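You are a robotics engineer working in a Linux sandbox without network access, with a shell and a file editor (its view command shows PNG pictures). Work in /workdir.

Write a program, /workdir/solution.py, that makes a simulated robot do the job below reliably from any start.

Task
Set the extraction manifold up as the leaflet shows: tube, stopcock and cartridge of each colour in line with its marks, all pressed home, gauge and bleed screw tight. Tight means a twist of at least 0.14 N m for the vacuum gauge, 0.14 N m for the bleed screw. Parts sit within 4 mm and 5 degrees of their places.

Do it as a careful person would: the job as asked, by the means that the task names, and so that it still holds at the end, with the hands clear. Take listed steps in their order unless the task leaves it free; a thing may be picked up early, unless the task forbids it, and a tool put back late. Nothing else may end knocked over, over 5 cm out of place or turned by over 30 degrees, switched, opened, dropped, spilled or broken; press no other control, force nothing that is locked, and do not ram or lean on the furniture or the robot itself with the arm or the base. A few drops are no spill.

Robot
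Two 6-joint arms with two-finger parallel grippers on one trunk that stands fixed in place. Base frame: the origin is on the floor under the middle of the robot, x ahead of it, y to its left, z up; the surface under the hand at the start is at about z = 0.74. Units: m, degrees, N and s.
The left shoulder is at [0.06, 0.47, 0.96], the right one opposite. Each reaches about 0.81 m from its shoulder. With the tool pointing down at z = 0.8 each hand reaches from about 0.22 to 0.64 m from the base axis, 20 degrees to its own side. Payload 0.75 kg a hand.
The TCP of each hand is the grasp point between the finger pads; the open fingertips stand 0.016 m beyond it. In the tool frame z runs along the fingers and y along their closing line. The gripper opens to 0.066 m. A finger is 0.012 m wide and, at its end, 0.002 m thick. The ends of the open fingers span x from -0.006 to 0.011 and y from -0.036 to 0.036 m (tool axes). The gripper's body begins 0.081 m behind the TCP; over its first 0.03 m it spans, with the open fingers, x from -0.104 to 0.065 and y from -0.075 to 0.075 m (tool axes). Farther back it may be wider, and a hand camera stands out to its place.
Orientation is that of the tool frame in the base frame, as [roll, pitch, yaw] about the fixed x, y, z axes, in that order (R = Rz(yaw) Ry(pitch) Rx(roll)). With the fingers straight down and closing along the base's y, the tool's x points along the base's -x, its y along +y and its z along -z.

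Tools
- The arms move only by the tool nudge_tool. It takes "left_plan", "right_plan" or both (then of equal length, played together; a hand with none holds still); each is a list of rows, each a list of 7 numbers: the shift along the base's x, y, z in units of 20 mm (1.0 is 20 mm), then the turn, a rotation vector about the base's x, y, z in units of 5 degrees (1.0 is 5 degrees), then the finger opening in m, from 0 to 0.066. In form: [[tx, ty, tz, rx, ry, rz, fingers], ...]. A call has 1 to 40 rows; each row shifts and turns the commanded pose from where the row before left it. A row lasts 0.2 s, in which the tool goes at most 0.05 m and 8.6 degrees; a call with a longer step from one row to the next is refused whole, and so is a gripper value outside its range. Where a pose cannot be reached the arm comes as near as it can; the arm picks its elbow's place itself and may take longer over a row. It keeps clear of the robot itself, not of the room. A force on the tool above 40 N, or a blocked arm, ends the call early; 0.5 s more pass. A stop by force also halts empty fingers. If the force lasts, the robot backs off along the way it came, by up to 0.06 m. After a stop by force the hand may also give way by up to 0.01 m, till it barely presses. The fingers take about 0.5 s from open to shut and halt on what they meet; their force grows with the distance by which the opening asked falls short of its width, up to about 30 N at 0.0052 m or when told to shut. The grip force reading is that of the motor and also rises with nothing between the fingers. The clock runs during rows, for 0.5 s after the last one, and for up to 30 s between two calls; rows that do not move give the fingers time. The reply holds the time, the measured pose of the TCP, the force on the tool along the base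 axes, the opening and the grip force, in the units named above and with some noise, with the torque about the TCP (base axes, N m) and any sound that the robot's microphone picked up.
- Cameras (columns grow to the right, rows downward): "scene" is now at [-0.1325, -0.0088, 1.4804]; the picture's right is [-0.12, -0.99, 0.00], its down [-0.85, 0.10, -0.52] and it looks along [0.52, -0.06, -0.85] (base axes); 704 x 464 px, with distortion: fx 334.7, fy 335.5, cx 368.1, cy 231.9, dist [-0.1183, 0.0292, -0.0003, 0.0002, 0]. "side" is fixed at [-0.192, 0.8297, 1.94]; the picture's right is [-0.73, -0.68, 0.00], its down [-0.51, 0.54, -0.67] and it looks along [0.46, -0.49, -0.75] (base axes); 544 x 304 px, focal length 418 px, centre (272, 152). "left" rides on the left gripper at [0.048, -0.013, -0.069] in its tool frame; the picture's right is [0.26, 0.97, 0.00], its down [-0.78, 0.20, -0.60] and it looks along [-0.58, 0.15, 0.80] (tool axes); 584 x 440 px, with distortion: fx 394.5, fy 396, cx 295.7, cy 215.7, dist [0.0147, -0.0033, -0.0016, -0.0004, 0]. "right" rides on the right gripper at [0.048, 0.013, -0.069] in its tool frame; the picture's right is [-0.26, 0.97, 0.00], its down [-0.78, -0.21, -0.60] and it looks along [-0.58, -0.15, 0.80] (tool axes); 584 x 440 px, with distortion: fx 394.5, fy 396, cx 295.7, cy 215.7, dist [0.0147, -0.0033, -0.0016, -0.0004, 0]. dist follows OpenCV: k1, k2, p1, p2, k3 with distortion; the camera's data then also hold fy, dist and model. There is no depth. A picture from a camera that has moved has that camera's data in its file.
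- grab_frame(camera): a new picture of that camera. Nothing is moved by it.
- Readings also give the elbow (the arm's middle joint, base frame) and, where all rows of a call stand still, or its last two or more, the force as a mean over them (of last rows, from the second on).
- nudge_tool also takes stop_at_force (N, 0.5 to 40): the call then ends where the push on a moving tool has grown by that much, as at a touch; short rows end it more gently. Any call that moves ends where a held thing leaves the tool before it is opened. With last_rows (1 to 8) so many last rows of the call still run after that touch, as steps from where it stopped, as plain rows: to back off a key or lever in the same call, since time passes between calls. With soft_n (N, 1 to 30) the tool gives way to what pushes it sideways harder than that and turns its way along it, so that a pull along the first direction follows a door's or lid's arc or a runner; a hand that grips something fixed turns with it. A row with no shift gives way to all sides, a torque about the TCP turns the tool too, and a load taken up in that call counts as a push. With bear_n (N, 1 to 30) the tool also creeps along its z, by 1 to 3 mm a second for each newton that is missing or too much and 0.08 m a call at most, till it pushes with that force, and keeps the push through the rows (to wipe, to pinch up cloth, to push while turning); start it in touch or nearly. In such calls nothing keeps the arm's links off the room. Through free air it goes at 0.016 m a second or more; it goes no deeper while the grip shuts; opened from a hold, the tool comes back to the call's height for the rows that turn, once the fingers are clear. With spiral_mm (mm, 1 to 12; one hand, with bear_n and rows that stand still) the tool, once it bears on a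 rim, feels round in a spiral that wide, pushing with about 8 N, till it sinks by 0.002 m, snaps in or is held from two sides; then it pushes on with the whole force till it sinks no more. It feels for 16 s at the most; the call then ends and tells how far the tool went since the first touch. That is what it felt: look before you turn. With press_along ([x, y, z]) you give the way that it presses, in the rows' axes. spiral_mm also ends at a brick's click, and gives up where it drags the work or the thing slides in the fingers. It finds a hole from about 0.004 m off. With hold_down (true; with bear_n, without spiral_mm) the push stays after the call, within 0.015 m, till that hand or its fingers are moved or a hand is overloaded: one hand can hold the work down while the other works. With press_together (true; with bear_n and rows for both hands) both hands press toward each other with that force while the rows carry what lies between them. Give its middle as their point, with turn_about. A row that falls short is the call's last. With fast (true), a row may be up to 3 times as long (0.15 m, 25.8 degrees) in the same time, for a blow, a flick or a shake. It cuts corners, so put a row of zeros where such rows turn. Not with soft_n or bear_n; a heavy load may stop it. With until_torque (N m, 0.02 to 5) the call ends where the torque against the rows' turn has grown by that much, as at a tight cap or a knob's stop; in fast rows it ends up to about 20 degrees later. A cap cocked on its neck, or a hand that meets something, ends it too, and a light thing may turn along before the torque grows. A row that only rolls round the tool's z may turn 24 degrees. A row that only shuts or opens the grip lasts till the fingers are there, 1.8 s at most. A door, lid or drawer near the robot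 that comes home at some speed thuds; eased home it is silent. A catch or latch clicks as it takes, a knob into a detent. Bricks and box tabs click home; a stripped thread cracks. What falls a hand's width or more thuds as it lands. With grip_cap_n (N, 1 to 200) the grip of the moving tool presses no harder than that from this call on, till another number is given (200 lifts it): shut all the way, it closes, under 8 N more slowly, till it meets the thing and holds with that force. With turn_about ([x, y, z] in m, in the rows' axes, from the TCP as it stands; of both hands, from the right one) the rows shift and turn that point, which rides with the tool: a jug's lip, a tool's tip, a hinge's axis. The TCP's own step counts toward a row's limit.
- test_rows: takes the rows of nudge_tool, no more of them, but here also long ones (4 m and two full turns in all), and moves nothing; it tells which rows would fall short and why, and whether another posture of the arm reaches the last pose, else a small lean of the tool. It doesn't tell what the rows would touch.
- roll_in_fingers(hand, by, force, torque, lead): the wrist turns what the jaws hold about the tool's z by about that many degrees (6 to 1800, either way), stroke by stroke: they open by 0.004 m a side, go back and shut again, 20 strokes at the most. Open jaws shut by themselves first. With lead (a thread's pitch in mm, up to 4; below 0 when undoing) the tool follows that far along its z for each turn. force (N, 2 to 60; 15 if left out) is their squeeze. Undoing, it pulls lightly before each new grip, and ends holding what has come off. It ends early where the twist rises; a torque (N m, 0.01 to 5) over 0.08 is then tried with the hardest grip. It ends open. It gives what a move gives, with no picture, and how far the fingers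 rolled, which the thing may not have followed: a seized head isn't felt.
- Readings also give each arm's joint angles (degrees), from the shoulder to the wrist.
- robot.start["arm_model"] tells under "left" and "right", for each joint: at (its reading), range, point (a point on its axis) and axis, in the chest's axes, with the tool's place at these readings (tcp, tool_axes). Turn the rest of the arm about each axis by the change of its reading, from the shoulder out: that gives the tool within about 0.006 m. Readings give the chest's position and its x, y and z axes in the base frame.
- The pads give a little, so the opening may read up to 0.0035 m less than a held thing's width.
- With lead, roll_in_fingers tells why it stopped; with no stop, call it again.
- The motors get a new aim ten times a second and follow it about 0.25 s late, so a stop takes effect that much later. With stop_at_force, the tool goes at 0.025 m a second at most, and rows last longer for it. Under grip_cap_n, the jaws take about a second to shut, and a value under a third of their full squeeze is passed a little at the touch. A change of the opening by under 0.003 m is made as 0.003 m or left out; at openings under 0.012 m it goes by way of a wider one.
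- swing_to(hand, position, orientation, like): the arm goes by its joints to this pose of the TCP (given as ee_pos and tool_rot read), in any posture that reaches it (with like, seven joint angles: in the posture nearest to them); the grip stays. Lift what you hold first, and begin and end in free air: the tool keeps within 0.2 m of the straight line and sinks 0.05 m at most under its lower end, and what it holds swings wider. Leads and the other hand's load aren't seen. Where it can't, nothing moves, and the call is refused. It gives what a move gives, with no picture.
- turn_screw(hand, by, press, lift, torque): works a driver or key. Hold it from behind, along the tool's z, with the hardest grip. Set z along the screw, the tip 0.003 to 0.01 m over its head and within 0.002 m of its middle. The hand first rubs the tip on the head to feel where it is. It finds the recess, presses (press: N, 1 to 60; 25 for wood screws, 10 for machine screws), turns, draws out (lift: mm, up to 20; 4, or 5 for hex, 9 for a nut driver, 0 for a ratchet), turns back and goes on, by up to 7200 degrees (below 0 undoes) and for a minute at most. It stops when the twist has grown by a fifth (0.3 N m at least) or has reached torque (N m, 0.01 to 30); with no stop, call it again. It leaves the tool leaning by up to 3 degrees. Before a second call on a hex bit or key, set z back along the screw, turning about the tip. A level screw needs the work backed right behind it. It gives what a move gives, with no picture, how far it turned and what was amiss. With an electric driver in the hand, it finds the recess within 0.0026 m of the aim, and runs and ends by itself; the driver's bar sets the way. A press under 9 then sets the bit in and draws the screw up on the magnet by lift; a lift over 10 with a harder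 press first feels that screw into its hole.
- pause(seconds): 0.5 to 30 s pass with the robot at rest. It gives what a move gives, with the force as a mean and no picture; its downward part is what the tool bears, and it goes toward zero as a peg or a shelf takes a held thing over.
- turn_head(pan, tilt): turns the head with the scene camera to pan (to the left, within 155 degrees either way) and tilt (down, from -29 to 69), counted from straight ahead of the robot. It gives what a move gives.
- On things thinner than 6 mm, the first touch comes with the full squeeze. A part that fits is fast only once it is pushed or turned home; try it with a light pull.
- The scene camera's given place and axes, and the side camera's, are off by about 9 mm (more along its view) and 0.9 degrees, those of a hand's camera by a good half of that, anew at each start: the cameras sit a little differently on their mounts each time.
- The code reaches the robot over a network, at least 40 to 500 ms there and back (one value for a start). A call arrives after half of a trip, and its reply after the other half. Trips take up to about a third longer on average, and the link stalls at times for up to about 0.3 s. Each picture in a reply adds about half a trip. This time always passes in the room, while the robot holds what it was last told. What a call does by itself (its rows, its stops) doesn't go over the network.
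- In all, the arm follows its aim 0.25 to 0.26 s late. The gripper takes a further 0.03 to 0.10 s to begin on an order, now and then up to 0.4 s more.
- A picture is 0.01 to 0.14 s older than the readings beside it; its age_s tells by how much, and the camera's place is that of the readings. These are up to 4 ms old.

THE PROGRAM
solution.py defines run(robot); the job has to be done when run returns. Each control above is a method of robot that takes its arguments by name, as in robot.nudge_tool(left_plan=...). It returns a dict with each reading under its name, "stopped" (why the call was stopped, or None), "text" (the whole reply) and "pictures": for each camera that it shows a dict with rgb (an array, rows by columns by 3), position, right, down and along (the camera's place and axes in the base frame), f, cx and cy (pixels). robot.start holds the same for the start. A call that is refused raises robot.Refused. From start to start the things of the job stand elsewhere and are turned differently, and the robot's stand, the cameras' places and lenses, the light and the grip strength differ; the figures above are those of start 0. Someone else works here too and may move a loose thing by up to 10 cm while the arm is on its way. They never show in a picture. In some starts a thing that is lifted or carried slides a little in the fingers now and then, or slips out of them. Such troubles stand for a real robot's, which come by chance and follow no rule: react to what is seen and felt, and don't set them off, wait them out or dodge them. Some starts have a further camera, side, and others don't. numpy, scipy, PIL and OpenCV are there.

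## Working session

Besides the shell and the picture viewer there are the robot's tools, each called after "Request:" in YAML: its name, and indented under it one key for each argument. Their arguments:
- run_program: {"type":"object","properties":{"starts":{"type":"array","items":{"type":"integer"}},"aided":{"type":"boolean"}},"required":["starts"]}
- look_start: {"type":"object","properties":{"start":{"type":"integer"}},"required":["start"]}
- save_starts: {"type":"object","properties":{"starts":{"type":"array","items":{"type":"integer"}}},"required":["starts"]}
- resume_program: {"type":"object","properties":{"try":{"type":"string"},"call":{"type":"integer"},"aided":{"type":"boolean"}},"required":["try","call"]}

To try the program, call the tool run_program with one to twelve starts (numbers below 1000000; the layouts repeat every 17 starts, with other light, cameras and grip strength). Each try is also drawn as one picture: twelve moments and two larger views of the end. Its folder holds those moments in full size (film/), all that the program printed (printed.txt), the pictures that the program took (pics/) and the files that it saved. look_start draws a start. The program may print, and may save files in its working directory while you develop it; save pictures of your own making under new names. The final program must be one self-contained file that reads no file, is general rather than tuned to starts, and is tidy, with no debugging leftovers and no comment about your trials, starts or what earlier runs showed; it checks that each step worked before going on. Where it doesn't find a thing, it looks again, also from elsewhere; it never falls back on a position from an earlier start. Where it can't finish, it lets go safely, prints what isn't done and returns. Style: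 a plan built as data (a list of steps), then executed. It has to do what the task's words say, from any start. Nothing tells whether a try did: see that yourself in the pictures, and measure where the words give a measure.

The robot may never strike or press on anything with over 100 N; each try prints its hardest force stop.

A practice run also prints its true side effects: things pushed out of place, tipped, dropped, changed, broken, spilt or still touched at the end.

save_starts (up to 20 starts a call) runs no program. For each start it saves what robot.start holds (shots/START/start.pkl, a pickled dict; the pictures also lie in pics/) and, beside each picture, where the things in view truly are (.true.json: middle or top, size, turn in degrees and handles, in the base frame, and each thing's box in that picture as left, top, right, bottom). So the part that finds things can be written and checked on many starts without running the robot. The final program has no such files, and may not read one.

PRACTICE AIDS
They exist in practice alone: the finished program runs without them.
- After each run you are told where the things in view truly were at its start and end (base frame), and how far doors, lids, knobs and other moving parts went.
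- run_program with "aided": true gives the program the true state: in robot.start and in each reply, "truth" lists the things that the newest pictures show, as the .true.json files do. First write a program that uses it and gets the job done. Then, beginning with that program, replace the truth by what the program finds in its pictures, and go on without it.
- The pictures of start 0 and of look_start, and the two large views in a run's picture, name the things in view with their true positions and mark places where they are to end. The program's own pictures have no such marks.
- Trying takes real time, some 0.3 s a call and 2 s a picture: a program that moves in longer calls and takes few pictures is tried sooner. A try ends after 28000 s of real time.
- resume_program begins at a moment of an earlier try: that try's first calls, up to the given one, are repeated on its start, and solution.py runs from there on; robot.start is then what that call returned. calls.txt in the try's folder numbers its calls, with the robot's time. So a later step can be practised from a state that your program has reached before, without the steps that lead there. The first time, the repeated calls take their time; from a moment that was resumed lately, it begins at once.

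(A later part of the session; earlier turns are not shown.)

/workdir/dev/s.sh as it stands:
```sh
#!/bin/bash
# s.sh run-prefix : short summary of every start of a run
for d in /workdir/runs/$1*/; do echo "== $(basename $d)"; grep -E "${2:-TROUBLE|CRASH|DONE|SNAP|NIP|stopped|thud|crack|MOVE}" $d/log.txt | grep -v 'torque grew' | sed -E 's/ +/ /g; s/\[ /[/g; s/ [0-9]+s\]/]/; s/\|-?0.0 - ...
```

Request:
run_program:
  starts: [71,76,80,68,70,72,73,74,75,77,78,79]
  aided: true

```text
start 71: the program ran to its end; ended at 1567 s after 769 calls; force stops 1, the hardest at 40 N; side effects: none; picture: runs/047_start71/film.png
truly, at the start (base frame, m): manifold tank middle [0.423, 0.066, 0.787], turned 169.0 degrees; tube carrier middle [0.314, 0.318, 0.782], turned -91.0 degrees; manifold lid middle [0.345, -0.202, 0.765], turned 80.0 degrees; red collection tube middle [0.409, 0.211, 0.781], turned -92.0 degrees; yellow collection tube middle [0.414, 0.322, 0.781], turned -92.0 degrees; green collection tube middle [0.408, 0.174, 0.781], turned -92.0 degrees; blue collection tube middle [0.412, 0.285, 0.781], turned -92.0 degrees; purple collection tube middle [0.411, 0.248, 0.781], turned -92.0 degrees; red stopcock middle [0.473, -0.22, 0.766], turned -88.0 degrees; red cartridge middle [0.547, 0.323, 0.781], turned -102.0 degrees; yellow stopcock middle [0.475, -0.257, 0.766], turned -88.0 degrees; yellow cartridge middle [0.524, 0.214, 0.781], turned -102.0 degrees; green stopcock middle [0.471, -0.146, 0.766], turned -88.0 degrees; green cartridge middle [0.539, 0.287, 0.781], turned -102.0 degrees; blue stopcock middle [0.476, -0.294, 0.766], turned -88.0 degrees; blue cartridge middle [0.555, 0.359, 0.781], turned -102.0 degrees
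truly, at the end (base frame, m): manifold tank middle [0.334, -0.049, 0.787], turned -91.0 degrees; tube carrier middle [0.334, -0.05, 0.788], turned -91.0 degrees; manifold lid middle [0.333, -0.055, 0.832], turned -91.0 degrees; red collection tube middle [0.334, 0.018, 0.787], turned -32.0 degrees; green collection tube middle [0.334, -0.051, 0.787], turned -31.0 degrees; purple collection tube middle [0.333, -0.119, 0.787], turned -46.0 degrees; red stopcock middle [0.33, 0.019, 0.867], turned -91.0 degrees; red cartridge middle [0.334, 0.019, 0.914], turned -151.0 degrees; yellow stopcock middle [0.329, -0.015, 0.867], turned -90.0 degrees; yellow cartridge middle [0.334, -0.016, 0.914], turned -135.0 degrees; green stopcock middle [0.329, -0.049, 0.867], turned -91.0 degrees; green cartridge middle [0.333, -0.049, 0.914], turned 164.0 degrees; blue stopcock middle [0.328, -0.083, 0.867], turned -90.0 degrees; blue cartridge middle [0.333, -0.083, 0.914], turned -121.0 degrees; purple stopcock middle [0.328, -0.117, 0.867], turned -90.0 degrees; purple cartridge middle [0.332, -0.117, 0.914], turned -62.0 degrees

start 76: the program ran to its end; ended at 863 s after 473 calls; force stops 9, the hardest at 62 N; side effects: none; picture: runs/047_start76/film.png
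truly, at the start (base frame, m): manifold tank middle [0.579, -0.027, 0.787], turned -70.0 degrees; tube carrier middle [0.392, 0.092, 0.782], turned 76.0 degrees; manifold lid middle [0.398, -0.257, 0.765], turned -93.0 degrees; red collection tube middle [0.533, 0.259, 0.781], turned -79.0 degrees; yellow collection tube middle [0.512, 0.368, 0.781], turned -79.0 degrees; green collection tube middle [0.54, 0.223, 0.781], turned -79.0 degrees; blue collection tube middle [0.519, 0.332, 0.781], turned -79.0 degrees; purple collection tube middle [0.526, 0.295, 0.781], turned -79.0 degrees; red stopcock middle [0.491, -0.336, 0.766], turned -89.0 degrees; red cartridge middle [0.634, 0.292, 0.781], turned -80.0 degrees; yellow stopcock middle [0.491, -0.373, 0.766], turned -89.0 degrees; yellow cartridge middle [0.654, 0.182, 0.781], turned -80.0 degrees; green stopcock middle [0.49, -0.262, 0.766], turned -89.0 degrees; green cartridge middle [0.64, 0.255, 0.781], turned -80.0 degrees; blue stopcock middle [0.492, -0.41, 0.766], turned -89.0 degrees; blue cartridge middle [0.627, 0.328, 0.781], turned -80.0 degrees
truly, at the end (base frame, m): manifold tank middle [0.481, 0.059, 0.787], turned -98.0 degrees; tube carrier middle [0.34, 0.106, 0.761], turned 85.0 degrees; manifold lid middle [0.556, -0.537, 0.765], turned -165.0 degrees; red collection tube middle [0.533, 0.259, 0.781], turned -79.0 degrees; yellow collection tube middle [0.512, 0.368, 0.781], turned -79.0 degrees; green collection tube middle [0.54, 0.223, 0.781], turned -79.0 degrees; blue collection tube middle [0.519, 0.332, 0.781], turned -79.0 degrees; purple collection tube middle [0.526, 0.295, 0.781], turned -79.0 degrees; red stopcock middle [0.491, -0.336, 0.766], turned -89.0 degrees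; red cartridge middle [0.634, 0.292, 0.781], turned -80.0 degrees; yellow stopcock middle [0.491, -0.373, 0.766], turned -89.0 degrees; yellow cartridge middle [0.654, 0.182, 0.781], turned -80.0 degrees; green stopcock middle [0.49, -0.262, 0.766], turned -89.0 degrees; green cartridge middle [0.64, 0.255, 0.781], turned -80.0 degrees; blue stopcock middle [0.492, -0.41, 0.766], turned -89.0 degrees; blue cartridge middle [0.627, 0.328, 0.781], turned -80.0 degrees
failed in set the carrier into the tank the left arm was stopped: stopped in row 10 (left hand): the force on the tool passed its limit at 40 N (the readings are from after the stop); the commanded pose is now the measured one

start 80: the program ran to its end; ended at 1562 s after 777 calls; force stops 0; side effects: none; picture: runs/047_start80/film.png
truly, at the start (base frame, m): manifold tank middle [0.507, 0.029, 0.787], turned -110.0 degrees; tube carrier middle [0.332, 0.316, 0.782], turned -90.0 degrees; manifold lid middle [0.328, -0.173, 0.765], turned -104.0 degrees; red collection tube middle [0.456, 0.272, 0.781], turned -90.0 degrees; yellow collection tube middle [0.456, 0.383, 0.781], turned -90.0 degrees; green collection tube middle [0.455, 0.235, 0.781], turned -90.0 degrees; blue collection tube middle [0.456, 0.346, 0.781], turned -90.0 degrees; purple collection tube middle [0.456, 0.309, 0.781], turned -90.0 degrees; red stopcock middle [0.456, -0.232, 0.766], turned -89.0 degrees; red cartridge middle [0.518, 0.33, 0.781], turned -90.0 degrees; yellow stopcock middle [0.457, -0.269, 0.766], turned -89.0 degrees; yellow cartridge middle [0.517, 0.219, 0.781], turned -90.0 degrees; green stopcock middle [0.455, -0.158, 0.766], turned -89.0 degrees; green cartridge middle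 [0.518, 0.293, 0.781], turned -90.0 degrees; blue stopcock middle [0.458, -0.306, 0.766], turned -89.0 degrees; blue cartridge middle [0.518, 0.367, 0.781], turned -90.0 degrees
truly, at the end (base frame, m): manifold tank middle [0.313, 0.019, 0.787], turned -90.0 degrees; tube carrier middle [0.312, 0.02, 0.788], turned -90.0 degrees; manifold lid middle [0.312, 0.012, 0.832], turned -90.0 degrees; red collection tube middle [0.311, 0.088, 0.787], turned -153.0 degrees; yellow collection tube middle [0.312, 0.054, 0.787], turned -161.0 degrees; green collection tube middle [0.312, 0.019, 0.787], turned -135.0 degrees; blue collection tube middle [0.312, -0.014, 0.787], turned -179.0 degrees; purple collection tube middle [0.313, -0.049, 0.787], turned -179.0 degrees; red stopcock middle [0.307, 0.086, 0.867], turned -90.0 degrees; red cartridge middle [0.312, 0.086, 0.914], turned -149.0 degrees; yellow stopcock middle [0.307, 0.053, 0.867], turned -91.0 degrees; yellow cartridge middle [0.312, 0.052, 0.914], turned -112.0 degrees; green stopcock middle [0.307, 0.018, 0.867], turned -90.0 degrees; green cartridge middle [0.312, 0.018, 0.914], turned -105.0 degrees; blue stopcock middle [0.307, -0.015, 0.867], turned -92.0 degrees; blue cartridge middle [0.312, -0.016, 0.914], turned -105.0 degrees

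start 68: the simulator could not run this start; take another

start 70: the program ran to its end; ended at 1598 s after 748 calls; force stops 3, the hardest at 46 N; side effects: none; picture: runs/047_start70/film.png
truly, at the start (base frame, m): manifold tank middle [0.387, -0.079, 0.787], turned -160.0 degrees; tube carrier middle [0.265, 0.291, 0.782], turned -86.0 degrees; manifold lid middle [0.296, -0.337, 0.765], turned -88.0 degrees; red collection tube middle [0.419, 0.253, 0.781], turned -63.0 degrees; yellow collection tube middle [0.37, 0.352, 0.781], turned -63.0 degrees; green collection tube middle [0.436, 0.22, 0.781], turned -63.0 degrees; blue collection tube middle [0.386, 0.319, 0.781], turned -63.0 degrees; purple collection tube middle [0.403, 0.286, 0.781], turned -63.0 degrees; red stopcock middle [0.41, -0.357, 0.766], turned -96.0 degrees; red cartridge middle [0.515, 0.328, 0.781], turned -87.0 degrees; yellow stopcock middle [0.405, -0.394, 0.766], turned -96.0 degrees; yellow cartridge middle [0.521, 0.217, 0.781], turned -87.0 degrees; green stopcock middle [0.418, -0.283, 0.766], turned -96.0 degrees; green cartridge middle [0.517, 0.291, 0.781], turned -87.0 degrees; blue stopcock middle [0.401, -0.431, 0.766], turned -96.0 degrees; blue cartridge middle [0.513, 0.365, 0.781], turned -87.0 degrees
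truly, at the end (base frame, m): manifold tank middle [0.309, -0.025, 0.787], turned -91.0 degrees; tube carrier middle [0.309, -0.024, 0.788], turned -91.0 degrees; manifold lid middle [0.308, -0.03, 0.832], turned -91.0 degrees; red collection tube middle [0.311, 0.044, 0.787], turned -113.0 degrees; yellow collection tube middle [0.311, 0.01, 0.787], turned -136.0 degrees; green collection tube middle [0.31, -0.025, 0.787], turned -122.0 degrees; blue collection tube middle [0.309, -0.059, 0.787], turned -116.0 degrees; purple collection tube middle [0.308, -0.093, 0.787], turned -92.0 degrees; red stopcock middle [0.305, 0.044, 0.867], turned -92.0 degrees; red cartridge middle [0.31, 0.044, 0.914], turned -151.0 degrees; yellow stopcock middle [0.304, 0.011, 0.867], turned -93.0 degrees; yellow cartridge middle [0.309, 0.01, 0.914], turned -121.0 degrees; green stopcock middle [0.304, -0.024, 0.867], turned -91.0 degrees; green cartridge middle [0.308, -0.024, 0.914], turned -92.0 degrees; blue stopcock middle [0.303, -0.058, 0.867], turned -91.0 degrees; blue cartridge middle [0.307, -0.058, 0.914], turned -106.0 degrees

start 72: the program ran to its end; ended at 1522 s after 794 calls; force stops 0; side effects: none; picture: runs/047_start72/film.png
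truly, at the start (base frame, m): manifold tank middle [0.464, -0.133, 0.787], turned -93.0 degrees; tube carrier middle [0.326, 0.245, 0.782], turned -97.0 degrees; manifold lid middle [0.302, -0.445, 0.765], turned -96.0 degrees; red collection tube middle [0.435, 0.142, 0.781], turned -85.0 degrees; yellow collection tube middle [0.424, 0.253, 0.781], turned -85.0 degrees; green collection tube middle [0.438, 0.105, 0.781], turned -85.0 degrees; blue collection tube middle [0.428, 0.216, 0.781], turned -85.0 degrees; purple collection tube middle [0.431, 0.179, 0.781], turned -85.0 degrees; red stopcock middle [0.434, -0.413, 0.766], turned -95.0 degrees; red cartridge middle [0.532, 0.189, 0.781], turned -105.0 degrees; yellow stopcock middle [0.431, -0.45, 0.766], turned -95.0 degrees; yellow cartridge middle [0.503, 0.082, 0.781], turned -105.0 degrees; green stopcock middle [0.44, -0.339, 0.766], turned -95.0 degrees; green cartridge middle [0.523, 0.154, 0.781], turned -105.0 degrees; blue stopcock middle [0.428, -0.487, 0.766], turned -95.0 degrees; blue cartridge middle [0.542, 0.225, 0.781], turned -105.0 degrees
truly, at the end (base frame, m): manifold tank middle [0.291, -0.064, 0.787], turned -94.0 degrees; tube carrier middle [0.289, -0.065, 0.788], turned -94.0 degrees; manifold lid middle [0.29, -0.07, 0.832], turned -95.0 degrees; red collection tube middle [0.295, 0.004, 0.787], turned -139.0 degrees; yellow collection tube middle [0.292, -0.031, 0.787], turned -159.0 degrees; green collection tube middle [0.29, -0.065, 0.787], turned -122.0 degrees; blue collection tube middle [0.287, -0.099, 0.787], turned -115.0 degrees; purple collection tube middle [0.284, -0.132, 0.787], turned -122.0 degrees; red stopcock middle [0.291, 0.004, 0.867], turned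 -94.0 degrees; red cartridge middle [0.295, 0.004, 0.914], turned -140.0 degrees; yellow stopcock middle [0.288, -0.03, 0.867], turned -94.0 degrees; yellow cartridge middle [0.293, -0.031, 0.914], turned -128.0 degrees; green stopcock middle [0.286, -0.064, 0.867], turned -94.0 degrees; green cartridge middle [0.29, -0.065, 0.914], turned -82.0 degrees; blue stopcock middle [0.283, -0.098, 0.867], turned -95.0 degrees; blue cartridge middle [0.288, -0.099, 0.914], turned -109.0 degrees

start 73: the program ran to its end; ended at 1807 s after 844 calls; force stops 3, the hardest at 44 N; side effects: none; picture: runs/047_start73/film.png
truly, at the start (base frame, m): manifold tank middle [0.524, -0.037, 0.787], turned 7.0 degrees; tube carrier middle [0.383, 0.399, 0.782], turned 87.0 degrees; manifold lid middle [0.374, -0.279, 0.765], turned -89.0 degrees; red collection tube middle [0.486, 0.253, 0.781], turned -82.0 degrees; yellow collection tube middle [0.47, 0.363, 0.781], turned -82.0 degrees; green collection tube middle [0.491, 0.216, 0.781], turned -82.0 degrees; blue collection tube middle [0.475, 0.326, 0.781], turned -82.0 degrees; purple collection tube middle [0.48, 0.289, 0.781], turned -82.0 degrees; red stopcock middle [0.516, -0.275, 0.766], turned -96.0 degrees; red cartridge middle [0.658, 0.359, 0.781], turned -89.0 degrees; yellow stopcock middle [0.512, -0.312, 0.766], turned -96.0 degrees; yellow cartridge middle [0.66, 0.248, 0.781], turned -89.0 degrees; green stopcock middle [0.524, -0.201, 0.766], turned -96.0 degrees; green cartridge middle [0.659, 0.322, 0.781], turned -89.0 degrees; blue stopcock middle [0.508, -0.348, 0.766], turned -96.0 degrees; blue cartridge middle [0.658, 0.396, 0.781], turned -89.0 degrees
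truly, at the end (base frame, m): manifold tank middle [0.365, 0.016, 0.787], turned 96.0 degrees; tube carrier middle [0.363, 0.017, 0.788], turned -84.0 degrees; manifold lid middle [0.364, 0.011, 0.832], turned -84.0 degrees; green collection tube middle [0.363, 0.018, 0.787], turned -129.0 degrees; red stopcock middle [0.353, 0.084, 0.867], turned -86.0 degrees; red cartridge middle [0.358, 0.084, 0.914], turned -129.0 degrees; yellow stopcock middle [0.356, 0.05, 0.867], turned -84.0 degrees; yellow cartridge middle [0.361, 0.05, 0.914], turned -130.0 degrees; green stopcock middle [0.359, 0.016, 0.867], turned -84.0 degrees; green cartridge middle [0.364, 0.016, 0.914], turned -176.0 degrees; blue stopcock middle [0.364, -0.021, 0.867], turned -41.0 degrees; blue cartridge middle [0.367, -0.017, 0.914], turned -100.0 degrees; purple stopcock middle [0.366, -0.051, 0.867], turned -84.0 degrees; purple cartridge middle [0.37, -0.051, 0.914], turned -144.0 degrees; vacuum gauge middle [0.352, 0.132, 0.867], turned -84.0 degrees; bleed screw middle [0.375, -0.099, 0.864], turned -19.0 degrees

start 74: the program ran to its end; ended at 1778 s after 830 calls; force stops 0; side effects: none; picture: runs/047_start74/film.png
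truly, at the start (base frame, m): manifold tank middle [0.491, -0.054, 0.787], turned -105.0 degrees; tube carrier middle [0.298, 0.302, 0.782], turned -95.0 degrees; manifold lid middle [0.283, -0.06, 0.765], turned 95.0 degrees; red collection tube middle [0.399, 0.226, 0.781], turned -101.0 degrees; yellow collection tube middle [0.419, 0.335, 0.781], turned -101.0 degrees; green collection tube middle [0.392, 0.189, 0.781], turned -101.0 degrees; blue collection tube middle [0.412, 0.298, 0.781], turned -101.0 degrees; purple collection tube middle [0.406, 0.262, 0.781], turned -101.0 degrees; red stopcock middle [0.391, -0.343, 0.766], turned -87.0 degrees; red cartridge middle [0.521, 0.257, 0.781], turned -68.0 degrees; yellow stopcock middle [0.393, -0.38, 0.766], turned -87.0 degrees; yellow cartridge middle [0.563, 0.155, 0.781], turned -68.0 degrees; green stopcock middle [0.388, -0.269, 0.766], turned -87.0 degrees; green cartridge middle [0.535, 0.223, 0.781], turned -68.0 degrees; blue stopcock middle [0.395, -0.417, 0.766], turned -87.0 degrees; blue cartridge middle [0.507, 0.292, 0.781], turned -68.0 degrees
truly, at the end (base frame, m): manifold tank middle [0.373, -0.022, 0.787], turned -87.0 degrees; tube carrier middle [0.374, -0.023, 0.788], turned -87.0 degrees; manifold lid middle [0.372, -0.029, 0.832], turned -87.0 degrees; red collection tube middle [0.371, 0.045, 0.787], turned -149.0 degrees; yellow collection tube middle [0.372, 0.012, 0.787], turned -156.0 degrees; green collection tube middle [0.374, -0.023, 0.787], turned -177.0 degrees; blue collection tube middle [0.376, -0.056, 0.787], turned 167.0 degrees; purple collection tube middle [0.378, -0.091, 0.787], turned 168.0 degrees; red stopcock middle [0.364, 0.045, 0.867], turned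 -88.0 degrees; red cartridge middle [0.517, 0.258, 0.781], turned -69.0 degrees; yellow stopcock middle [0.366, 0.011, 0.867], turned -87.0 degrees; yellow cartridge middle [0.697, 0.171, 0.749], turned -85.0 degrees; green stopcock middle [0.367, -0.023, 0.867], turned -87.0 degrees; green cartridge middle [0.372, -0.023, 0.914], turned -101.0 degrees; blue stopcock middle [0.369, -0.057, 0.867], turned -87.0 degrees; blue cartridge middle [0.374, -0.057, 0.914], turned -72.0 degrees
failed in press the cartridges home the yellow cartridge was not found

start 75: the simulator could not run this start; take another

start 77: the simulator could not run this start; take another

start 78: the program ran to its end; ended at 2086 s after 941 calls; force stops 2, the hardest at 46 N; side effects: none; picture: runs/047_start78/film.png
truly, at the start (base frame, m): manifold tank middle [0.459, -0.129, 0.787], turned 168.0 degrees; tube carrier middle [0.275, 0.111, 0.782], turned 76.0 degrees; manifold lid middle [0.288, -0.394, 0.765], turned -83.0 degrees; red collection tube middle [0.376, 0.154, 0.781], turned -91.0 degrees; yellow collection tube middle [0.378, 0.265, 0.781], turned -91.0 degrees; green collection tube middle [0.376, 0.117, 0.781], turned -91.0 degrees; blue collection tube middle [0.377, 0.228, 0.781], turned -91.0 degrees; purple collection tube middle [0.377, 0.191, 0.781], turned -91.0 degrees; red stopcock middle [0.394, -0.314, 0.766], turned -87.0 degrees; red cartridge middle [0.534, 0.247, 0.781], turned -75.0 degrees; yellow stopcock middle [0.395, -0.351, 0.766], turned -87.0 degrees; yellow cartridge middle [0.563, 0.14, 0.781], turned -75.0 degrees; green stopcock middle [0.39, -0.24, 0.766], turned -87.0 degrees; green cartridge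 middle [0.544, 0.211, 0.781], turned -75.0 degrees; blue stopcock middle [0.397, -0.388, 0.766], turned -87.0 degrees; blue cartridge middle [0.524, 0.282, 0.781], turned -75.0 degrees
truly, at the end (base frame, m): manifold tank middle [0.281, -0.056, 0.787], turned -98.0 degrees; tube carrier middle [0.282, -0.058, 0.788], turned 82.0 degrees; manifold lid middle [0.281, -0.052, 0.832], turned 82.0 degrees; red collection tube middle [0.272, -0.126, 0.787], turned -115.0 degrees; yellow collection tube middle [0.277, -0.092, 0.787], turned -143.0 degrees; green collection tube middle [0.282, -0.058, 0.787], turned -143.0 degrees; blue collection tube middle [0.287, -0.024, 0.787], turned -143.0 degrees; purple collection tube middle [0.291, 0.009, 0.787], turned -143.0 degrees; red stopcock middle [0.275, -0.124, 0.867], turned 103.0 degrees; red cartridge middle [0.27, -0.125, 0.914], turned -68.0 degrees; yellow stopcock middle [0.28, -0.092, 0.867], turned 82.0 degrees; yellow cartridge middle [0.275, -0.091, 0.914], turned -83.0 degrees; green stopcock middle [0.285, -0.058, 0.867], turned 82.0 degrees; green cartridge middle [0.28, -0.058, 0.914], turned -113.0 degrees; blue stopcock middle [0.29, -0.024, 0.867], turned 82.0 degrees; blue cartridge middle [0.286, -0.024, 0.914], turned -113.0 degrees

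start 79: the simulator could not run this start; take another
```

```bash
cd /workdir/dev
W=170 ./s.sh '047_start7[1023]' 'DROPS|TROUBLE|CRASH|DONE|stopped|thud|crack|FOUND|RESCUE|SPOT|ASIDE' | cut -c1-190; W=170 ./s.sh '047_start80' 'DROPS|TROUBLE|CRASH|DONE|stopped|thud|crack|FOUND|RESCUE|SPOT|ASIDE'; ls -d ../runs/047*
```

```text
== 047_start70
[0] DROPS {'lid': [22], 'carrier': [23]}
[67] TROUBLE Trouble the carrier has slipped out of the fingers @ send:1738<glide:918<_glide:2712<go:959<travel:1334<put_in_tank:2526<deliver:2501<fit:2489
[72] FOUND carrier (285.5 100.1 835.4|-0.4 0.0 -94.2) lean 0 centre [0.282 0.101 0.881]
[239] TROUBLE Trouble the lid has slipped out of the fingers @ send:1738<glide:918<_glide:2712<go:959<travel:1334<put_in_tank:2526<deliver:2501<fit:2489
[244] FOUND lid (307.3 -156.7 809.1|9.1 9.8 -94.4) lean 12 centre [0.3 -0.168 0.845]
[736] nudge l 6 push<press_top<insert<deliver F [-4.3 9.4 -4. ] w10.1 z968.3 stopped in row 6 (left hand): the force on the tool passed its limit at 41 N (the readings ar
[741] nudge l 6 push<press_top<insert<deliver F [1.9 -5.2 5.6] w0.0 z967.8 stopped in row 6 (left hand): the force on the tool passed its limit at 46 N (the readings are 
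[744] nudge l 6 push<press_top<insert<deliver F [2.2 -4.5 6.4] w0.0 z968.0 stopped in row 6 (left hand): the force on the tool passed its limit at 46 N (the readings are 
[746] TROUBLE Trouble the red cartridge does not snap home @ press_top:1982<insert:1898<deliver:2499<fit:2489
[748] DONE
== 047_start71
[0] DROPS {'lid': [6], 'green stopcock': [8]}
[37] ASIDE lid
[46] TROUBLE Trouble the lid has slipped out of the fingers @ send:1738<glide:918<_glide:2712<go:959<rise:1809<fetch:1837<set_aside:2459<bring_tank:2444
[51] FOUND lid (344.7 -211.9 739.7|-0.3 -0.1 72.3) lean 0 centre [0.353 -0.21 0.777]
[51] ASIDE lid
[60] SPOT (580.0 -400.0 30.0)
[70] FOUND lid (582.2 -399.0 740.9 30.0) lean 0 centre [0.589 -0.403 0.778]
[543] TROUBLE Trouble the green stopcock has slipped out of the fingers @ send:1738<glide:918<_glide:2712<go:959<travel:1334<approach:1782<insert:1878<deliver:2499<fit:24
[548] FOUND green stopcock (475.7 -144.7 748.6|0.9 -0.4 -87.9) lean 1 centre [0.473 -0.145 0.766]
[708] nudge l 6 push<snap_in<insert<deliver F [0.9 -3.2 5.1] w14.0 z942.0 heard: snap stopped in row 6 (left hand): the force on the tool passed its limit at 40 N (the re
[769] DONE
== 047_start72
[0] DROPS {'blue cartridge': [10], 'carrier': [24]}
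[61] TROUBLE Trouble the carrier has slipped out of the fingers @ send:1738<glide:918<_glide:2712<go:959<travel:1334<put_in_tank:2526<deliver:2501<fit:2489
[67] FOUND carrier (306.2 18.8 835.6|0.5 -0.2 -95.0) lean 0 centre [0.302 0.019 0.881]
[643] TROUBLE Trouble the blue cartridge has slipped out of the fingers @ send:1738<glide:918<_glide:2712<go:959<travel:1334<approach:1782<insert:1878<deliver:2499<fit:24
[648] FOUND blue cartridge (544.1 226.3 743.3|-3.5 0.7 -106.4) lean 3 centre [0.546 0.227 0.785]
[654] TROUBLE Lost the cartridge rack was not found @ look:1257<line_up:1791<approach:1785<fetch:1824<fit:2488
[663] TROUBLE Lost the cartridge rack was not found @ look:1257<line_up:1791<approach:1784<fetch:1824<fit:2488
[676] TROUBLE Trouble the left hand does not get into line with the cartridge rack @ line_up:1796<approach:1785<fetch:1824<fit:2488
[794] DONE
== 047_start73
[0] DROPS {'carrier': [6], 'yellow stopcock': [8]}
[60] TROUBLE Trouble the carrier has slipped out of the fingers @ send:1738<glide:918<_glide:2712<go:959<rise:1809<fetch:1837<fit:2488
[66] FOUND carrier (360.8 397.5 738.5|-1.1 -1.4 81.4) lean 2 centre [0.363 0.397 0.784]
[479] TROUBLE Trouble the yellow stopcock has slipped out of the fingers @ send:1738<glide:918<_glide:2712<go:959<travel:1334<approach:1782<insert:1878<deliver:2499<fit:2
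[484] FOUND yellow stopcock (509.3 -326.3 762.1|98.0 33.9 -88.0) lean 90 centre [0.497 -0.339 0.762]
[484] RESCUE right cost 1.79 to stopcock rack (37.0 0.0 8.0 0.0) grip (-2.8 -0.1 36.7|-2.4 135.0 1.0) tool (485.7 -354.4 764.8|-140.0 -76.6 -68.6) leans 47 45
[492] TROUBLE Trouble the yellow stopcock is not between the fingers @ close_on:1806<_close:2736<fetch:1827<retrieve:2587<recover:2616
[497] FOUND yellow stopcock (498.4 -323.6 762.3|89.2 41.5 -78.0) lean 88 centre [0.489 -0.339 0.762]
[497] RESCUE right cost 2.06 to stopcock rack (37.0 0.0 8.0 0.0) grip (-5.2 -0.0 34.7|-171.0 -0.4 -56.1) tool (482.4 -354.2 768.2|-75.4 103.0 19.3) leans 54 36
[499] TROUBLE Lost the yellow stopcock was not found @ look:1257<approach:1783<fetch:1824<retrieve:2587<recover:2616
[505] FOUND yellow stopcock (496.5 -322.3 766.0|98.8 34.0 -57.6) lean 98 centre [0.489 -0.338 0.762]
[505] RESCUE right cost 2.04 to stopcock rack (37.0 0.0 8.0 45.0) grip (-3.5 1.0 36.2|18.2 125.4 -9.2) tool (482.9 -356.0 764.3|-123.7 -92.4 -64.3) leans 47 54
[515] TROUBLE Trouble the yellow stopcock is not between the fingers @ close_on:1806<_close:2736<fetch:1827<retrieve:2587<recover:2616
[520] FOUND yellow stopcock (482.4 -307.4 745.9|42.2 -79.5 17.3) lean 90 centre [0.47 -0.32 0.745]
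[520] RESCUE right cost 1.23 to stopcock rack (0.0 0.0 8.0 0.0) grip (7.4 2.2 41.7|159.1 23.8 -65.2) tool (450.1 -333.5 753.9|-145.2 -51.4 -60.1) leans 45 45
[569] FOUND yellow stopcock (522.3 -289.4 748.8|0.7 -0.3 -103.8) lean 1 centre [0.52 -0.289 0.766]
[716] nudge l 6 push<press_top<insert<deliver F [3.3 -6.1 4. ] w0.3 z964.2 stopped in row 6 (left hand): the force on the tool passed its limit at 40 N (the readings are 
[722] nudge l 6 push<press_top<insert<deliver F [1.8 -5.7 3.5] w0.0 z963.9 stopped in row 6 (left hand): the force on the tool passed its limit at 40 N (the readings are 
[726] nudge l 6 push<press_top<insert<deliver F [2.4 -4.9 4.5] w0.0 z963.8 stopped in row 6 (left hand): the force on the tool passed its limit at 44 N (the readings are 
[728] TROUBLE Trouble the purple cartridge does not snap home @ press_top:1982<insert:1898<deliver:2499<fit:2489
[844] DONE
== 047_start80
[0] DROPS {'carrier': [16], 'bleed screw': [7]}
[37] ASIDE lid
[46] SPOT (460.0 -440.0 165.0)
[56] FOUND lid (458.1 -439.1 739.2|0.3 0.2 164.7) lean 0 centre [0.456 -0.431 0.776]
[80] TROUBLE Trouble the carrier has slipped out of the fingers @ send:1738<glide:918<_glide:2712<go:959<travel:1334<put_in_tank:2526<deliver:2501<fit:2489
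[85] FOUND carrier (337.3 261.3 791.7|-19.1 -17.6 -95.3) lean 23 centre [0.336 0.28 0.834]
[363] TROUBLE Trouble the bleed screw has slipped out of the fingers @ send:1738<glide:918<_glide:2712<go:959<rise:1809<fetch:1837<fit:2488<screw_in:2549
[368] FOUND brass bleed screw (583.0 -223.7 759.7|-23.5 -80.7 157.2) lean 56 centre [0.579 -0.237 0.769]
[368] RESCUE right cost 0.24 to screw rack (-33.0 0.0 10.0 90.0) grip (0.2 0.8 29.3|-103.6 135.7 10.2) tool (575.7 -247.4 775.3|-117.4 -86.5 -48.6) leans 45 11
[398] FOUND brass bleed screw (571.9 -252.5 749.3|-1.4 1.3 -109.9) lean 2 centre [0.572 -0.253 0.766]
[777] DONE
../runs/047_start68
../runs/047_start70
../runs/047_start71
../runs/047_start72
../runs/047_start73
../runs/047_start74
../runs/047_start75
../runs/047_start76
../runs/047_start77
../runs/047_start78
../runs/047_start79
../runs/047_start80
```

```bash
cd /workdir/runs; for s in 68 75 77 79; do echo "== $s"; ls -la --time-style=full-iso 047_start$s | head -12; [ -f 047_start$s/log.txt ] && tail -3 047_start$s/log.txt | cut -c1-200; done; for s in 70 71 72 73 74 76 78 80; do stat -c '%n %y' 047_start$s/log.txt 047_start$s/ck0.pkl 047_start$s/film.png; done; ps aux --sort=-%cpu | head -5; df -h /workdir | tail -1
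```

```text
== 68
total 86532
drwxr-xr-x   4 agent agent   12288 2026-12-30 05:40:30.635585382 +0000 .
drwxr-xr-x 105 agent agent    4096 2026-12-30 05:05:37.731485328 +0000 ..
drwxr-xr-x   2 agent agent   53248 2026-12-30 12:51:32.580821745 +0000 .link
-rw-r--r--   1 agent agent 3080283 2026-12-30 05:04:53.515483214 +0000 ck0.pkl
-rw-r--r--   1 agent agent  973005 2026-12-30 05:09:04.215495199 +0000 ck108.pkl
-rw-r--r--   1 agent agent 1192686 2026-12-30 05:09:56.307497689 +0000 ck135.pkl
-rw-r--r--   1 agent agent 1412337 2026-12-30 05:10:46.519500090 +0000 ck159.pkl
-rw-r--r--   1 agent agent 1632053 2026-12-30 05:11:41.019502695 +0000 ck184.pkl
-rw-r--r--   1 agent agent 1851838 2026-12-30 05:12:39.259505479 +0000 ck210.pkl
-rw-r--r--   1 agent agent 2042256 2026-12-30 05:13:00.939506516 +0000 ck220.pkl
-rw-r--r--   1 agent agent 2042251 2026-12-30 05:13:18.827507371 +0000 ck226.pkl
[902 1936s]    fit p222 find<seek<inspect<find_again s0.00 w0.00 d11.49 n0 ch [0. 0. 0.] [0. 0. 0.]
[902 1936s]    fit p222 find<seek<inspect<find_again s0.00 w0.00 d11.49 n0 ch [0. 0. 0.] [0. 0. 0.]
[902 1936s]    fit p222 find<seek<inspect<find_again s0.00 w0.00 d11.49 n0 ch [0. 0. 0.] [0. 0. 0.]
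== 75
total 18560
drwxr-xr-x   4 agent agent    4096 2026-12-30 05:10:01.325879948 +0000 .
drwxr-xr-x 105 agent agent    4096 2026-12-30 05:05:37.731485328 +0000 ..
drwxr-xr-x   2 agent agent   12288 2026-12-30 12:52:13.896823720 +0000 .link
-rw-r--r--   1 agent agent 3080283 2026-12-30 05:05:34.603485178 +0000 ck0.pkl
-rw-r--r--   1 agent agent  889092 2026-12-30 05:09:17.284035421 +0000 ck103.pkl
-rw-r--r--   1 agent agent  888690 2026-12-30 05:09:20.999496001 +0000 ck105.pkl
-rw-r--r--   1 agent agent  888435 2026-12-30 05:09:22.847496090 +0000 ck106.pkl
-rw-r--r--   1 agent agent  889354 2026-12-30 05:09:26.791496278 +0000 ck107.pkl
-rw-r--r--   1 agent agent  888995 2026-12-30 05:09:28.419496356 +0000 ck108.pkl
-rw-r--r--   1 agent agent  889841 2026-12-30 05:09:31.719496514 +0000 ck109.pkl
-rw-r--r--   1 agent agent  889555 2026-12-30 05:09:35.143496677 +0000 ck111.pkl
[127 310s]    fit p28 find<look<approach<fetch s0.00 w0.00 d11.49 n0 ch [0. 0. 0.] [0. 0. 0.]
[127 310s] TROUBLE Lost the carrier was not found @ look:1257<approach:1783<fetch:1824<set_aside:2459<bring_tank:2444<fit:2482
[127 310s] CK 127 step 2
== 77
total 84832
drwxr-xr-x   4 agent agent    4096 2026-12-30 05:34:48.108833974 +0000 .
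drwxr-xr-x 105 agent agent    4096 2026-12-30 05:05:37.731485328 +0000 ..
drwxr-xr-x   2 agent agent   36864 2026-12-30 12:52:17.416823888 +0000 .link
-rw-r--r--   1 agent agent 3080271 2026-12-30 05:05:38.055485343 +0000 ck0.pkl
-rw-r--r--   1 agent agent  973024 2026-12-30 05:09:49.347497356 +0000 ck112.pkl
-rw-r--r--   1 agent agent 1192777 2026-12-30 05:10:35.271499552 +0000 ck138.pkl
-rw-r--r--   1 agent agent 1412461 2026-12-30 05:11:25.099501934 +0000 ck165.pkl
-rw-r--r--   1 agent agent 1632178 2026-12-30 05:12:11.431504149 +0000 ck190.pkl
-rw-r--r--   1 agent agent 1851949 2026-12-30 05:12:54.795506222 +0000 ck214.pkl
-rw-r--r--   1 agent agent 2042420 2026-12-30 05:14:18.135510206 +0000 ck243.pkl
-rw-r--r--   1 agent agent 2083495 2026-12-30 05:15:21.635513242 +0000 ck270.pkl
[723 1526s]     nudge r 11 go<travel<park<park  F [ 2.5 -1.   5.1] w10.5 z1386.3 right hand out of reach, approached as far as the arm can: row 6 (row 6: the arm can't take that pose from this posture
[723 1526s]       miss [ 122.1 -252.7  359.3] [-115.4    3.2   77.7]
[724 1526s] LOCATE stopcock rack 0.8316226 (356.1 -282.1 740.0|0.0 0.0 -88.1)
== 79
total 56816
drwxr-xr-x   4 agent agent    4096 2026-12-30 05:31:50.143560499 +0000 .
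drwxr-xr-x 105 agent agent    4096 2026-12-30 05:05:37.731485328 +0000 ..
drwxr-xr-x   2 agent agent   36864 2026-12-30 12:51:47.596822463 +0000 .link
-rw-r--r--   1 agent agent 3080281 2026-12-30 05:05:08.731483941 +0000 ck0.pkl
-rw-r--r--   1 agent agent  972954 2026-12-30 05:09:24.119496150 +0000 ck102.pkl
-rw-r--r--   1 agent agent 1192621 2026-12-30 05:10:08.259498261 +0000 ck127.pkl
-rw-r--r--   1 agent agent 1412274 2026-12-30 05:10:55.331500511 +0000 ck151.pkl
-rw-r--r--   1 agent agent 1632010 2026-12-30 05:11:44.239502849 +0000 ck178.pkl
-rw-r--r--   1 agent agent 1851796 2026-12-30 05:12:33.263505193 +0000 ck204.pkl
-rw-r--r--   1 agent agent 2042234 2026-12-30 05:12:58.879506417 +0000 ck216.pkl
-rw-r--r--   1 agent agent 2042404 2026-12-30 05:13:15.903507231 +0000 ck221.pkl
[643 1469s]     nudge r 32 go<travel<search<retrieve  F [11.4 -0.9  6.1] w65.6 z1500.2 right hand out of reach, approached as far as the arm can: row 1 (row 1: joint 6 at its end (1 is at the shoulder
[643 1469s]       miss [  10.3 -446.5  552.1] [-147.2   52.5   11.7]
[644 1469s]    fit p203 surplus<search<retrieve<recover s0.00 w0.00 d11.49 n0 ch [0. 0. 0.] [0. 0. 0.]
047_start70/log.txt 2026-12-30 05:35:52.151572068 +0000
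047_start70/ck0.pkl 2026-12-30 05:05:10.063484005 +0000
047_start70/film.png 1970-01-01 00:00:00.000000000 +0000
047_start71/log.txt 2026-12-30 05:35:26.523570843 +0000
047_start71/ck0.pkl 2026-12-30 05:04:53.243483201 +0000
047_start71/film.png 1970-01-01 00:00:00.000000000 +0000
047_start72/log.txt 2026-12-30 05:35:48.495571894 +0000
047_start72/ck0.pkl 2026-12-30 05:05:39.099485393 +0000
047_start72/film.png 1970-01-01 00:00:00.000000000 +0000
047_start73/log.txt 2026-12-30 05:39:06.955581381 +0000
047_start73/ck0.pkl 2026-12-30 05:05:08.567483933 +0000
047_start73/film.png 1970-01-01 00:00:00.000000000 +0000
047_start74/log.txt 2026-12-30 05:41:09.899587259 +0000
047_start74/ck0.pkl 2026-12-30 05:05:38.415485360 +0000
047_start74/film.png 1970-01-01 00:00:00.000000000 +0000
047_start76/log.txt 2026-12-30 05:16:40.943517033 +0000
047_start76/ck0.pkl 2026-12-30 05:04:53.555483216 +0000
047_start76/film.png 1970-01-01 00:00:00.000000000 +0000
047_start78/log.txt 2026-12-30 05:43:30.915594000 +0000
047_start78/ck0.pkl 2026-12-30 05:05:10.040184859 +0000
047_start78/film.png 1970-01-01 00:00:00.000000000 +0000
047_start80/log.txt 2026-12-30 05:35:36.615571326 +0000
047_start80/ck0.pkl 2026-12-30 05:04:53.375483207 +0000
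047_start80/film.png 1970-01-01 00:00:00.000000000 +0000
USER       PID %CPU %MEM    VSZ   RSS TTY      STAT START   TIME COMMAND
root         1  0.3  0.3  67204 14928 ?        S<Ll Dec29   3:43 /process_api --firecracker-init --addr 0.0.0.0:2024 --max-ws-buffer-size 32768 --block-local-connections --log-vsock-port 5002 --control-vsock-port 5001 --listen-vsock-port 2024 --tcp-readiness-only --auth-required
root     12251  0.1  0.0      0     0 ?        I    12:52   0:01 [kdamond.0]
root     12207  0.0  0.0      0     0 ?        I    12:51   0:00 [kworker/0:0-events_power_efficient]
/dev/vda        252G  8.3G   73G  11% /
```

```bash
cd /workdir/dev; for s in 68 75 77 79; do W=150 ./s.sh 047_start$s 'DROPS|TROUBLE|CRASH|DONE|thud|crack|FOUND|RESCUE|SPOT|ASIDE' | sed 's/ @ .*//' | head -24; grep -n -m1 -B7 -A2 "out of reach" ../runs/047_start$s/log.txt | grep -v "fit p" | cut -c1-330; done
```

```text
== 047_start68
[0] DROPS {'lid': [6], 'red stopcock': [23]}
[220] TROUBLE Trouble the lid has slipped out of the fingers
[226] FOUND lid (380.6 -392.2 741.6|-0.7 0.5 -96.4) lean 1 centre [0.374 -0.395 0.779]
[456] TROUBLE Trouble the red stopcock has slipped out of the fingers
[479] FOUND red stopcock (635.9 -192.0 745.2|118.5 -17.2 -123.8) lean 88 centre [0.619 -0.189 0.745]
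[479] RESCUE right cost 2.09 to None (473.4 -547.8 745.8|-111.1 44.5 118.5) grip (-12.6 3.1 32.9|137.7 -16.5 101.6) tool (603.6 -190.4 759.8|4.0 165.0
[488] SPOT (473.4 -547.8 745.8|-111.1 44.5 118.5)
[499] FOUND red stopcock (475.5 -548.5 745.0|-109.3 48.3 120.9) lean 89 centre [0.462 -0.538 0.745]
[499] RESCUE right cost 1.06 to stopcock rack (0.0 0.0 8.0 45.0) grip (-7.3 2.2 41.8|19.9 134.9 -8.0) tool (439.7 -527.1 754.0|150.7 -41.6 62.4) leans
[501] TROUBLE Lost the red stopcock was not found
[507] FOUND red stopcock (479.8 -631.4 747.3|-112.8 47.6 120.6) lean 91 centre [0.465 -0.621 0.747]
[507] RESCUE right cost 1.39 to stopcock rack (0.0 0.0 8.0 90.0) grip (-8.7 2.7 40.5|19.0 126.3 -9.4) tool (444.2 -612.0 754.9|156.9 -40.1 54.0) leans
[651] TROUBLE Trouble the red stopcock does not go into its hole
[666] TROUBLE Lost the stopcock rack was not found
[668] TROUBLE Trouble the right arm was stopped: stopped in row 4 (right hand): the force on the tool passed its limit at 40 N (the readings are from 
[681] TROUBLE Lost the stopcock rack was not found
[722] TROUBLE Lost the stopcock rack was not found
[762] TROUBLE Lost the stopcock rack was not found
[801] TROUBLE Lost the stopcock rack was not found
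[840] TROUBLE Trouble the right arm was stopped: stopped in row 36 (right hand): the force on the tool passed its limit at 48 N (the readings are from
[857] TROUBLE Lost the stopcock rack was not found
1083-[513 1348s]     nudge r 6 go<line_up<approach<fetch  F [-5.5  2.2  5.3] w23.3 z753.2
1084-[513 1348s]       miss [0.1 0.4 0.9] [0.1 0.  0.3]
1086-[515 1349s]     nudge r 1 grip<close_on<fetch<retrieve  F [-4.7  1.4  4.4] w10.7 z753.2
1087-[516 1352s]     nudge r 8 go<rise<fetch<retrieve  F [ 6.8 -1.8 -7. ] w10.7 z800.7
1088-[516 1352s]       miss [-1.8  0.4 -2.8] [ 0.1  0.4 -0.1]
1090:[518 1362s]     nudge r 40 go<travel<approach<insert  F [1.  0.8 4.6] w10.7 z851.7 right hand out of reach, approached as far as the arm can: row 40 (row 40: the arm can't take that pose from this posture; short by 0.007 m and 3.0 de
1091-[519 1363s]     nudge r 10 go<travel<approach<insert  F [2.3 1.8 2. ] w10.7 z851.9 right hand out of reach, approached as far as the arm can: row 1 (row 1: the arm can't take that pose from this posture; short by 0.007 m and 4.0 degr
1092-[519 1363s]       miss [  2.3 -69.9  13.8] [-0.8 18.1 30.9]
== 047_start75
[0] DROPS {'carrier': [18], 'blue cartridge': [10]}
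[62] TROUBLE Trouble the carrier has slipped out of the fingers
[68] FOUND carrier (381.1 258.1 775.7|-84.9 -74.7 55.9) lean 106 centre [0.337 0.264 0.766]
[68] ASIDE carrier
[84] TROUBLE Lost the carrier was not found
[97] TROUBLE Trouble the left arm was stopped: stopped in row 11 (left hand): the arm was blocked (hand on something outside); the commanded pose is n
[98] ASIDE carrier
[103] TROUBLE Trouble the left arm was stopped: stopped in row 11 (left hand): the arm was blocked (forearm on something outside); the commanded pose 
[105] TROUBLE Trouble the left arm was stopped: stopped in row 3 (left hand): the arm was blocked; the commanded pose is now the measured one
[106] ASIDE carrier
[107] TROUBLE Trouble the left arm was stopped: stopped in row 3 (left hand): the arm was blocked (forearm on something outside); the commanded pose i
[108] ASIDE carrier
[109] TROUBLE Trouble the left arm was stopped: stopped in row 3 (left hand): the arm was blocked; the commanded pose is now the measured one
[111] ASIDE carrier
[113] TROUBLE Trouble the left arm was stopped: stopped in row 1 (left hand): the force on the tool passed its limit at 40 N (the readings are from af
[113] ASIDE carrier
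[127] TROUBLE Lost the carrier was not found
196-[68 185s] FOUND carrier (381.1 258.1 775.7|-84.9 -74.7 55.9) lean 106 centre [0.337 0.264 0.766]
197-[68 185s]    TRUE tube carrier [0.346, 0.261, 0.761] 82.0 105 [0.719, 0.802]
198-[68 185s] CK 68 step 2
199-[68 185s] COST inf
200-[68 185s] COST inf
201-[68 185s] COST inf
202-[68 185s] ASIDE carrier
203:[69 196s]     nudge l 40 go<travel<approach<fetch  F [  1.8 -10.2  -2. ] w56.0 z1029.7 left hand out of reach, approached as far as the arm can: row 28 (row 28: joint 6 at its end (1 is at the shoulder); short by 0.004 m and 7.0 degrees)
204-[70 197s]     nudge l 40 go<travel<approach<fetch  F [ 1.5 -8.3 -3.1] w56.0 z1029.8 left hand out of reach, approached as far as the arm can: row 1 (row 1: joint 6 at its end (1 is at the shoulder); short by 0.001 m and 4.0 degrees)
205-[71 198s]     nudge l 40 go<travel<approach<fetch  F [ 1.1 -8.8 -2.4] w56.0 z1031.0 left hand out of reach, approached as far as the arm can: row 1 (row 1: joint 6 at its end (1 is at the shoulder); short by 0.001 m and 4.0 degrees)
== 047_start77
[0] DROPS {'purple stopcock': [11], 'purple cartridge': [6]}
[488] TROUBLE Trouble the right hand does not get into line with the stopcock rack
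[555] TROUBLE Trouble the purple stopcock has slipped out of the fingers
[560] FOUND purple stopcock (359.2 -252.8 762.6|91.5 34.9 -76.0) lean 88 centre [0.349 -0.267 0.762]
[560] RESCUE right cost 0.83 to stopcock rack (74.0 0.0 8.0 0.0) grip (-6.0 2.2 38.9|22.6 128.0 -10.6) tool (340.9 -287.0 770.1|-132.3 -79.2 -45.5) le
[575] TROUBLE Lost the stopcock rack was not found
[611] TROUBLE Lost the stopcock rack was not found
[644] TROUBLE Trouble the right arm was stopped: stopped in row 5 (right hand): the force on the tool passed its limit at 40 N (the readings are from 
[659] TROUBLE Lost the stopcock rack was not found
[712] TROUBLE Lost the stopcock rack was not found
1212-[575 1242s] TROUBLE Lost the stopcock rack was not found @ look:1257<approach:1783<insert:1878<deliver:2499<retrieve:2589<recover:2616
1213-[575 1242s] CK 575 step 9
1214-[576 1245s]     nudge r 8 go<rise<get_clear<recover  F [-1.4 -3.2 -5.7] w10.8 z937.8
1215-[576 1245s]       miss [ 1.2  0.8 -4.8] [-0.4  0.4  0.1]
1216:[577 1246s]     nudge r 34 go<travel<park<park  F [-1.9 -2.  -5.1] w10.8 z968.5 right hand out of reach, approached as far as the arm can: row 3 (row 3: joint 5 at its end (1 is at the shoulder); short by 0.031 m and 0.0 degrees)
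1217-[577 1246s]       miss [ 98.5 232.  -62.3] [-47.8 -35.3 -97.3]
1218-[578 1247s]     nudge r 32 go<travel<park<park  F [ 1.1  1.3 -4. ] w10.8 z968.9 right hand out of reach, approached as far as the arm can: row 1 (row 1: joint 5 at its end (1 is at the shoulder); short by 0.016 m and 8.0 degrees)
== 047_start79
[0] DROPS {'blue stopcock': [25], 'lid': [11]}
[216] TROUBLE Trouble the lid has slipped out of the fingers
[221] FOUND lid (283.9 -243.6 741.4|-0.5 1.1 -99.0) lean 1 centre [0.277 -0.247 0.779]
[546] TROUBLE Trouble the blue stopcock has slipped out of the fingers
[556] FOUND blue stopcock (312.6 -64.6 748.0|56.5 79.6 -26.9) lean 96 centre [0.321 -0.08 0.745]
[556] RESCUE right cost 2.25 to None (396.6 -592.2 746.1|36.3 82.5 -9.9) grip (-7.5 2.4 20.5|63.5 -9.7 150.8) tool (325.3 -81.6 755.3|139.4 -70.0 48.0
[612] TROUBLE Trouble the right hand does not get into line with the blue stopcock
1176-[556 1296s] RESCUE right cost 2.25 to None (396.6 -592.2 746.1|36.3 82.5 -9.9) grip (-7.5 2.4 20.5|63.5 -9.7 150.8) tool (325.3 -81.6 755.3|139.4 -70.0 48.0) leans 38 134
1177-[557 1310s]     nudge l 31 go<travel<park<engage  F [ 7. -1.  1.] w65.6 z1030.6
1178-[557 1310s]       miss [ 2.  -0.2  1.9] [-0.1 -0.4  0. ]
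1179-[558 1319s]     nudge r 40 go<travel<approach<fetch  F [0.5 1.5 2.9] w26.6 z955.8
1180-[559 1320s]     nudge r 5 go<travel<approach<fetch  F [0.8 2.9 3.5] w26.6 z813.4
1181-[559 1320s]       miss [-1.1  1.2 -2. ] [-0.   0.  -0.1]
1183:[561 1323s]     nudge r 6 go<line_up<approach<fetch  F [1.1 1.6 3.1] w26.6 z808.2 right hand out of reach, approached as far as the arm can: row 4 (row 4: the arm would meet the robot's body; short by 0.01 m and 0.0 degrees)
1184-[561 1323s]       miss [ 1.4 -0.3 22.6] [ 0.3 -0.  -0. ]
1185-[562 1324s]     nudge r 5 go<line_up<approach<fetch  F [ -3.2 -10.1   3. ] w26.6 z802.9 right hand out of reach, approached as far as the arm can: row 4 (row 4: the arm would meet the robot's body; short by 0.007 m and 0.0 degrees)
```

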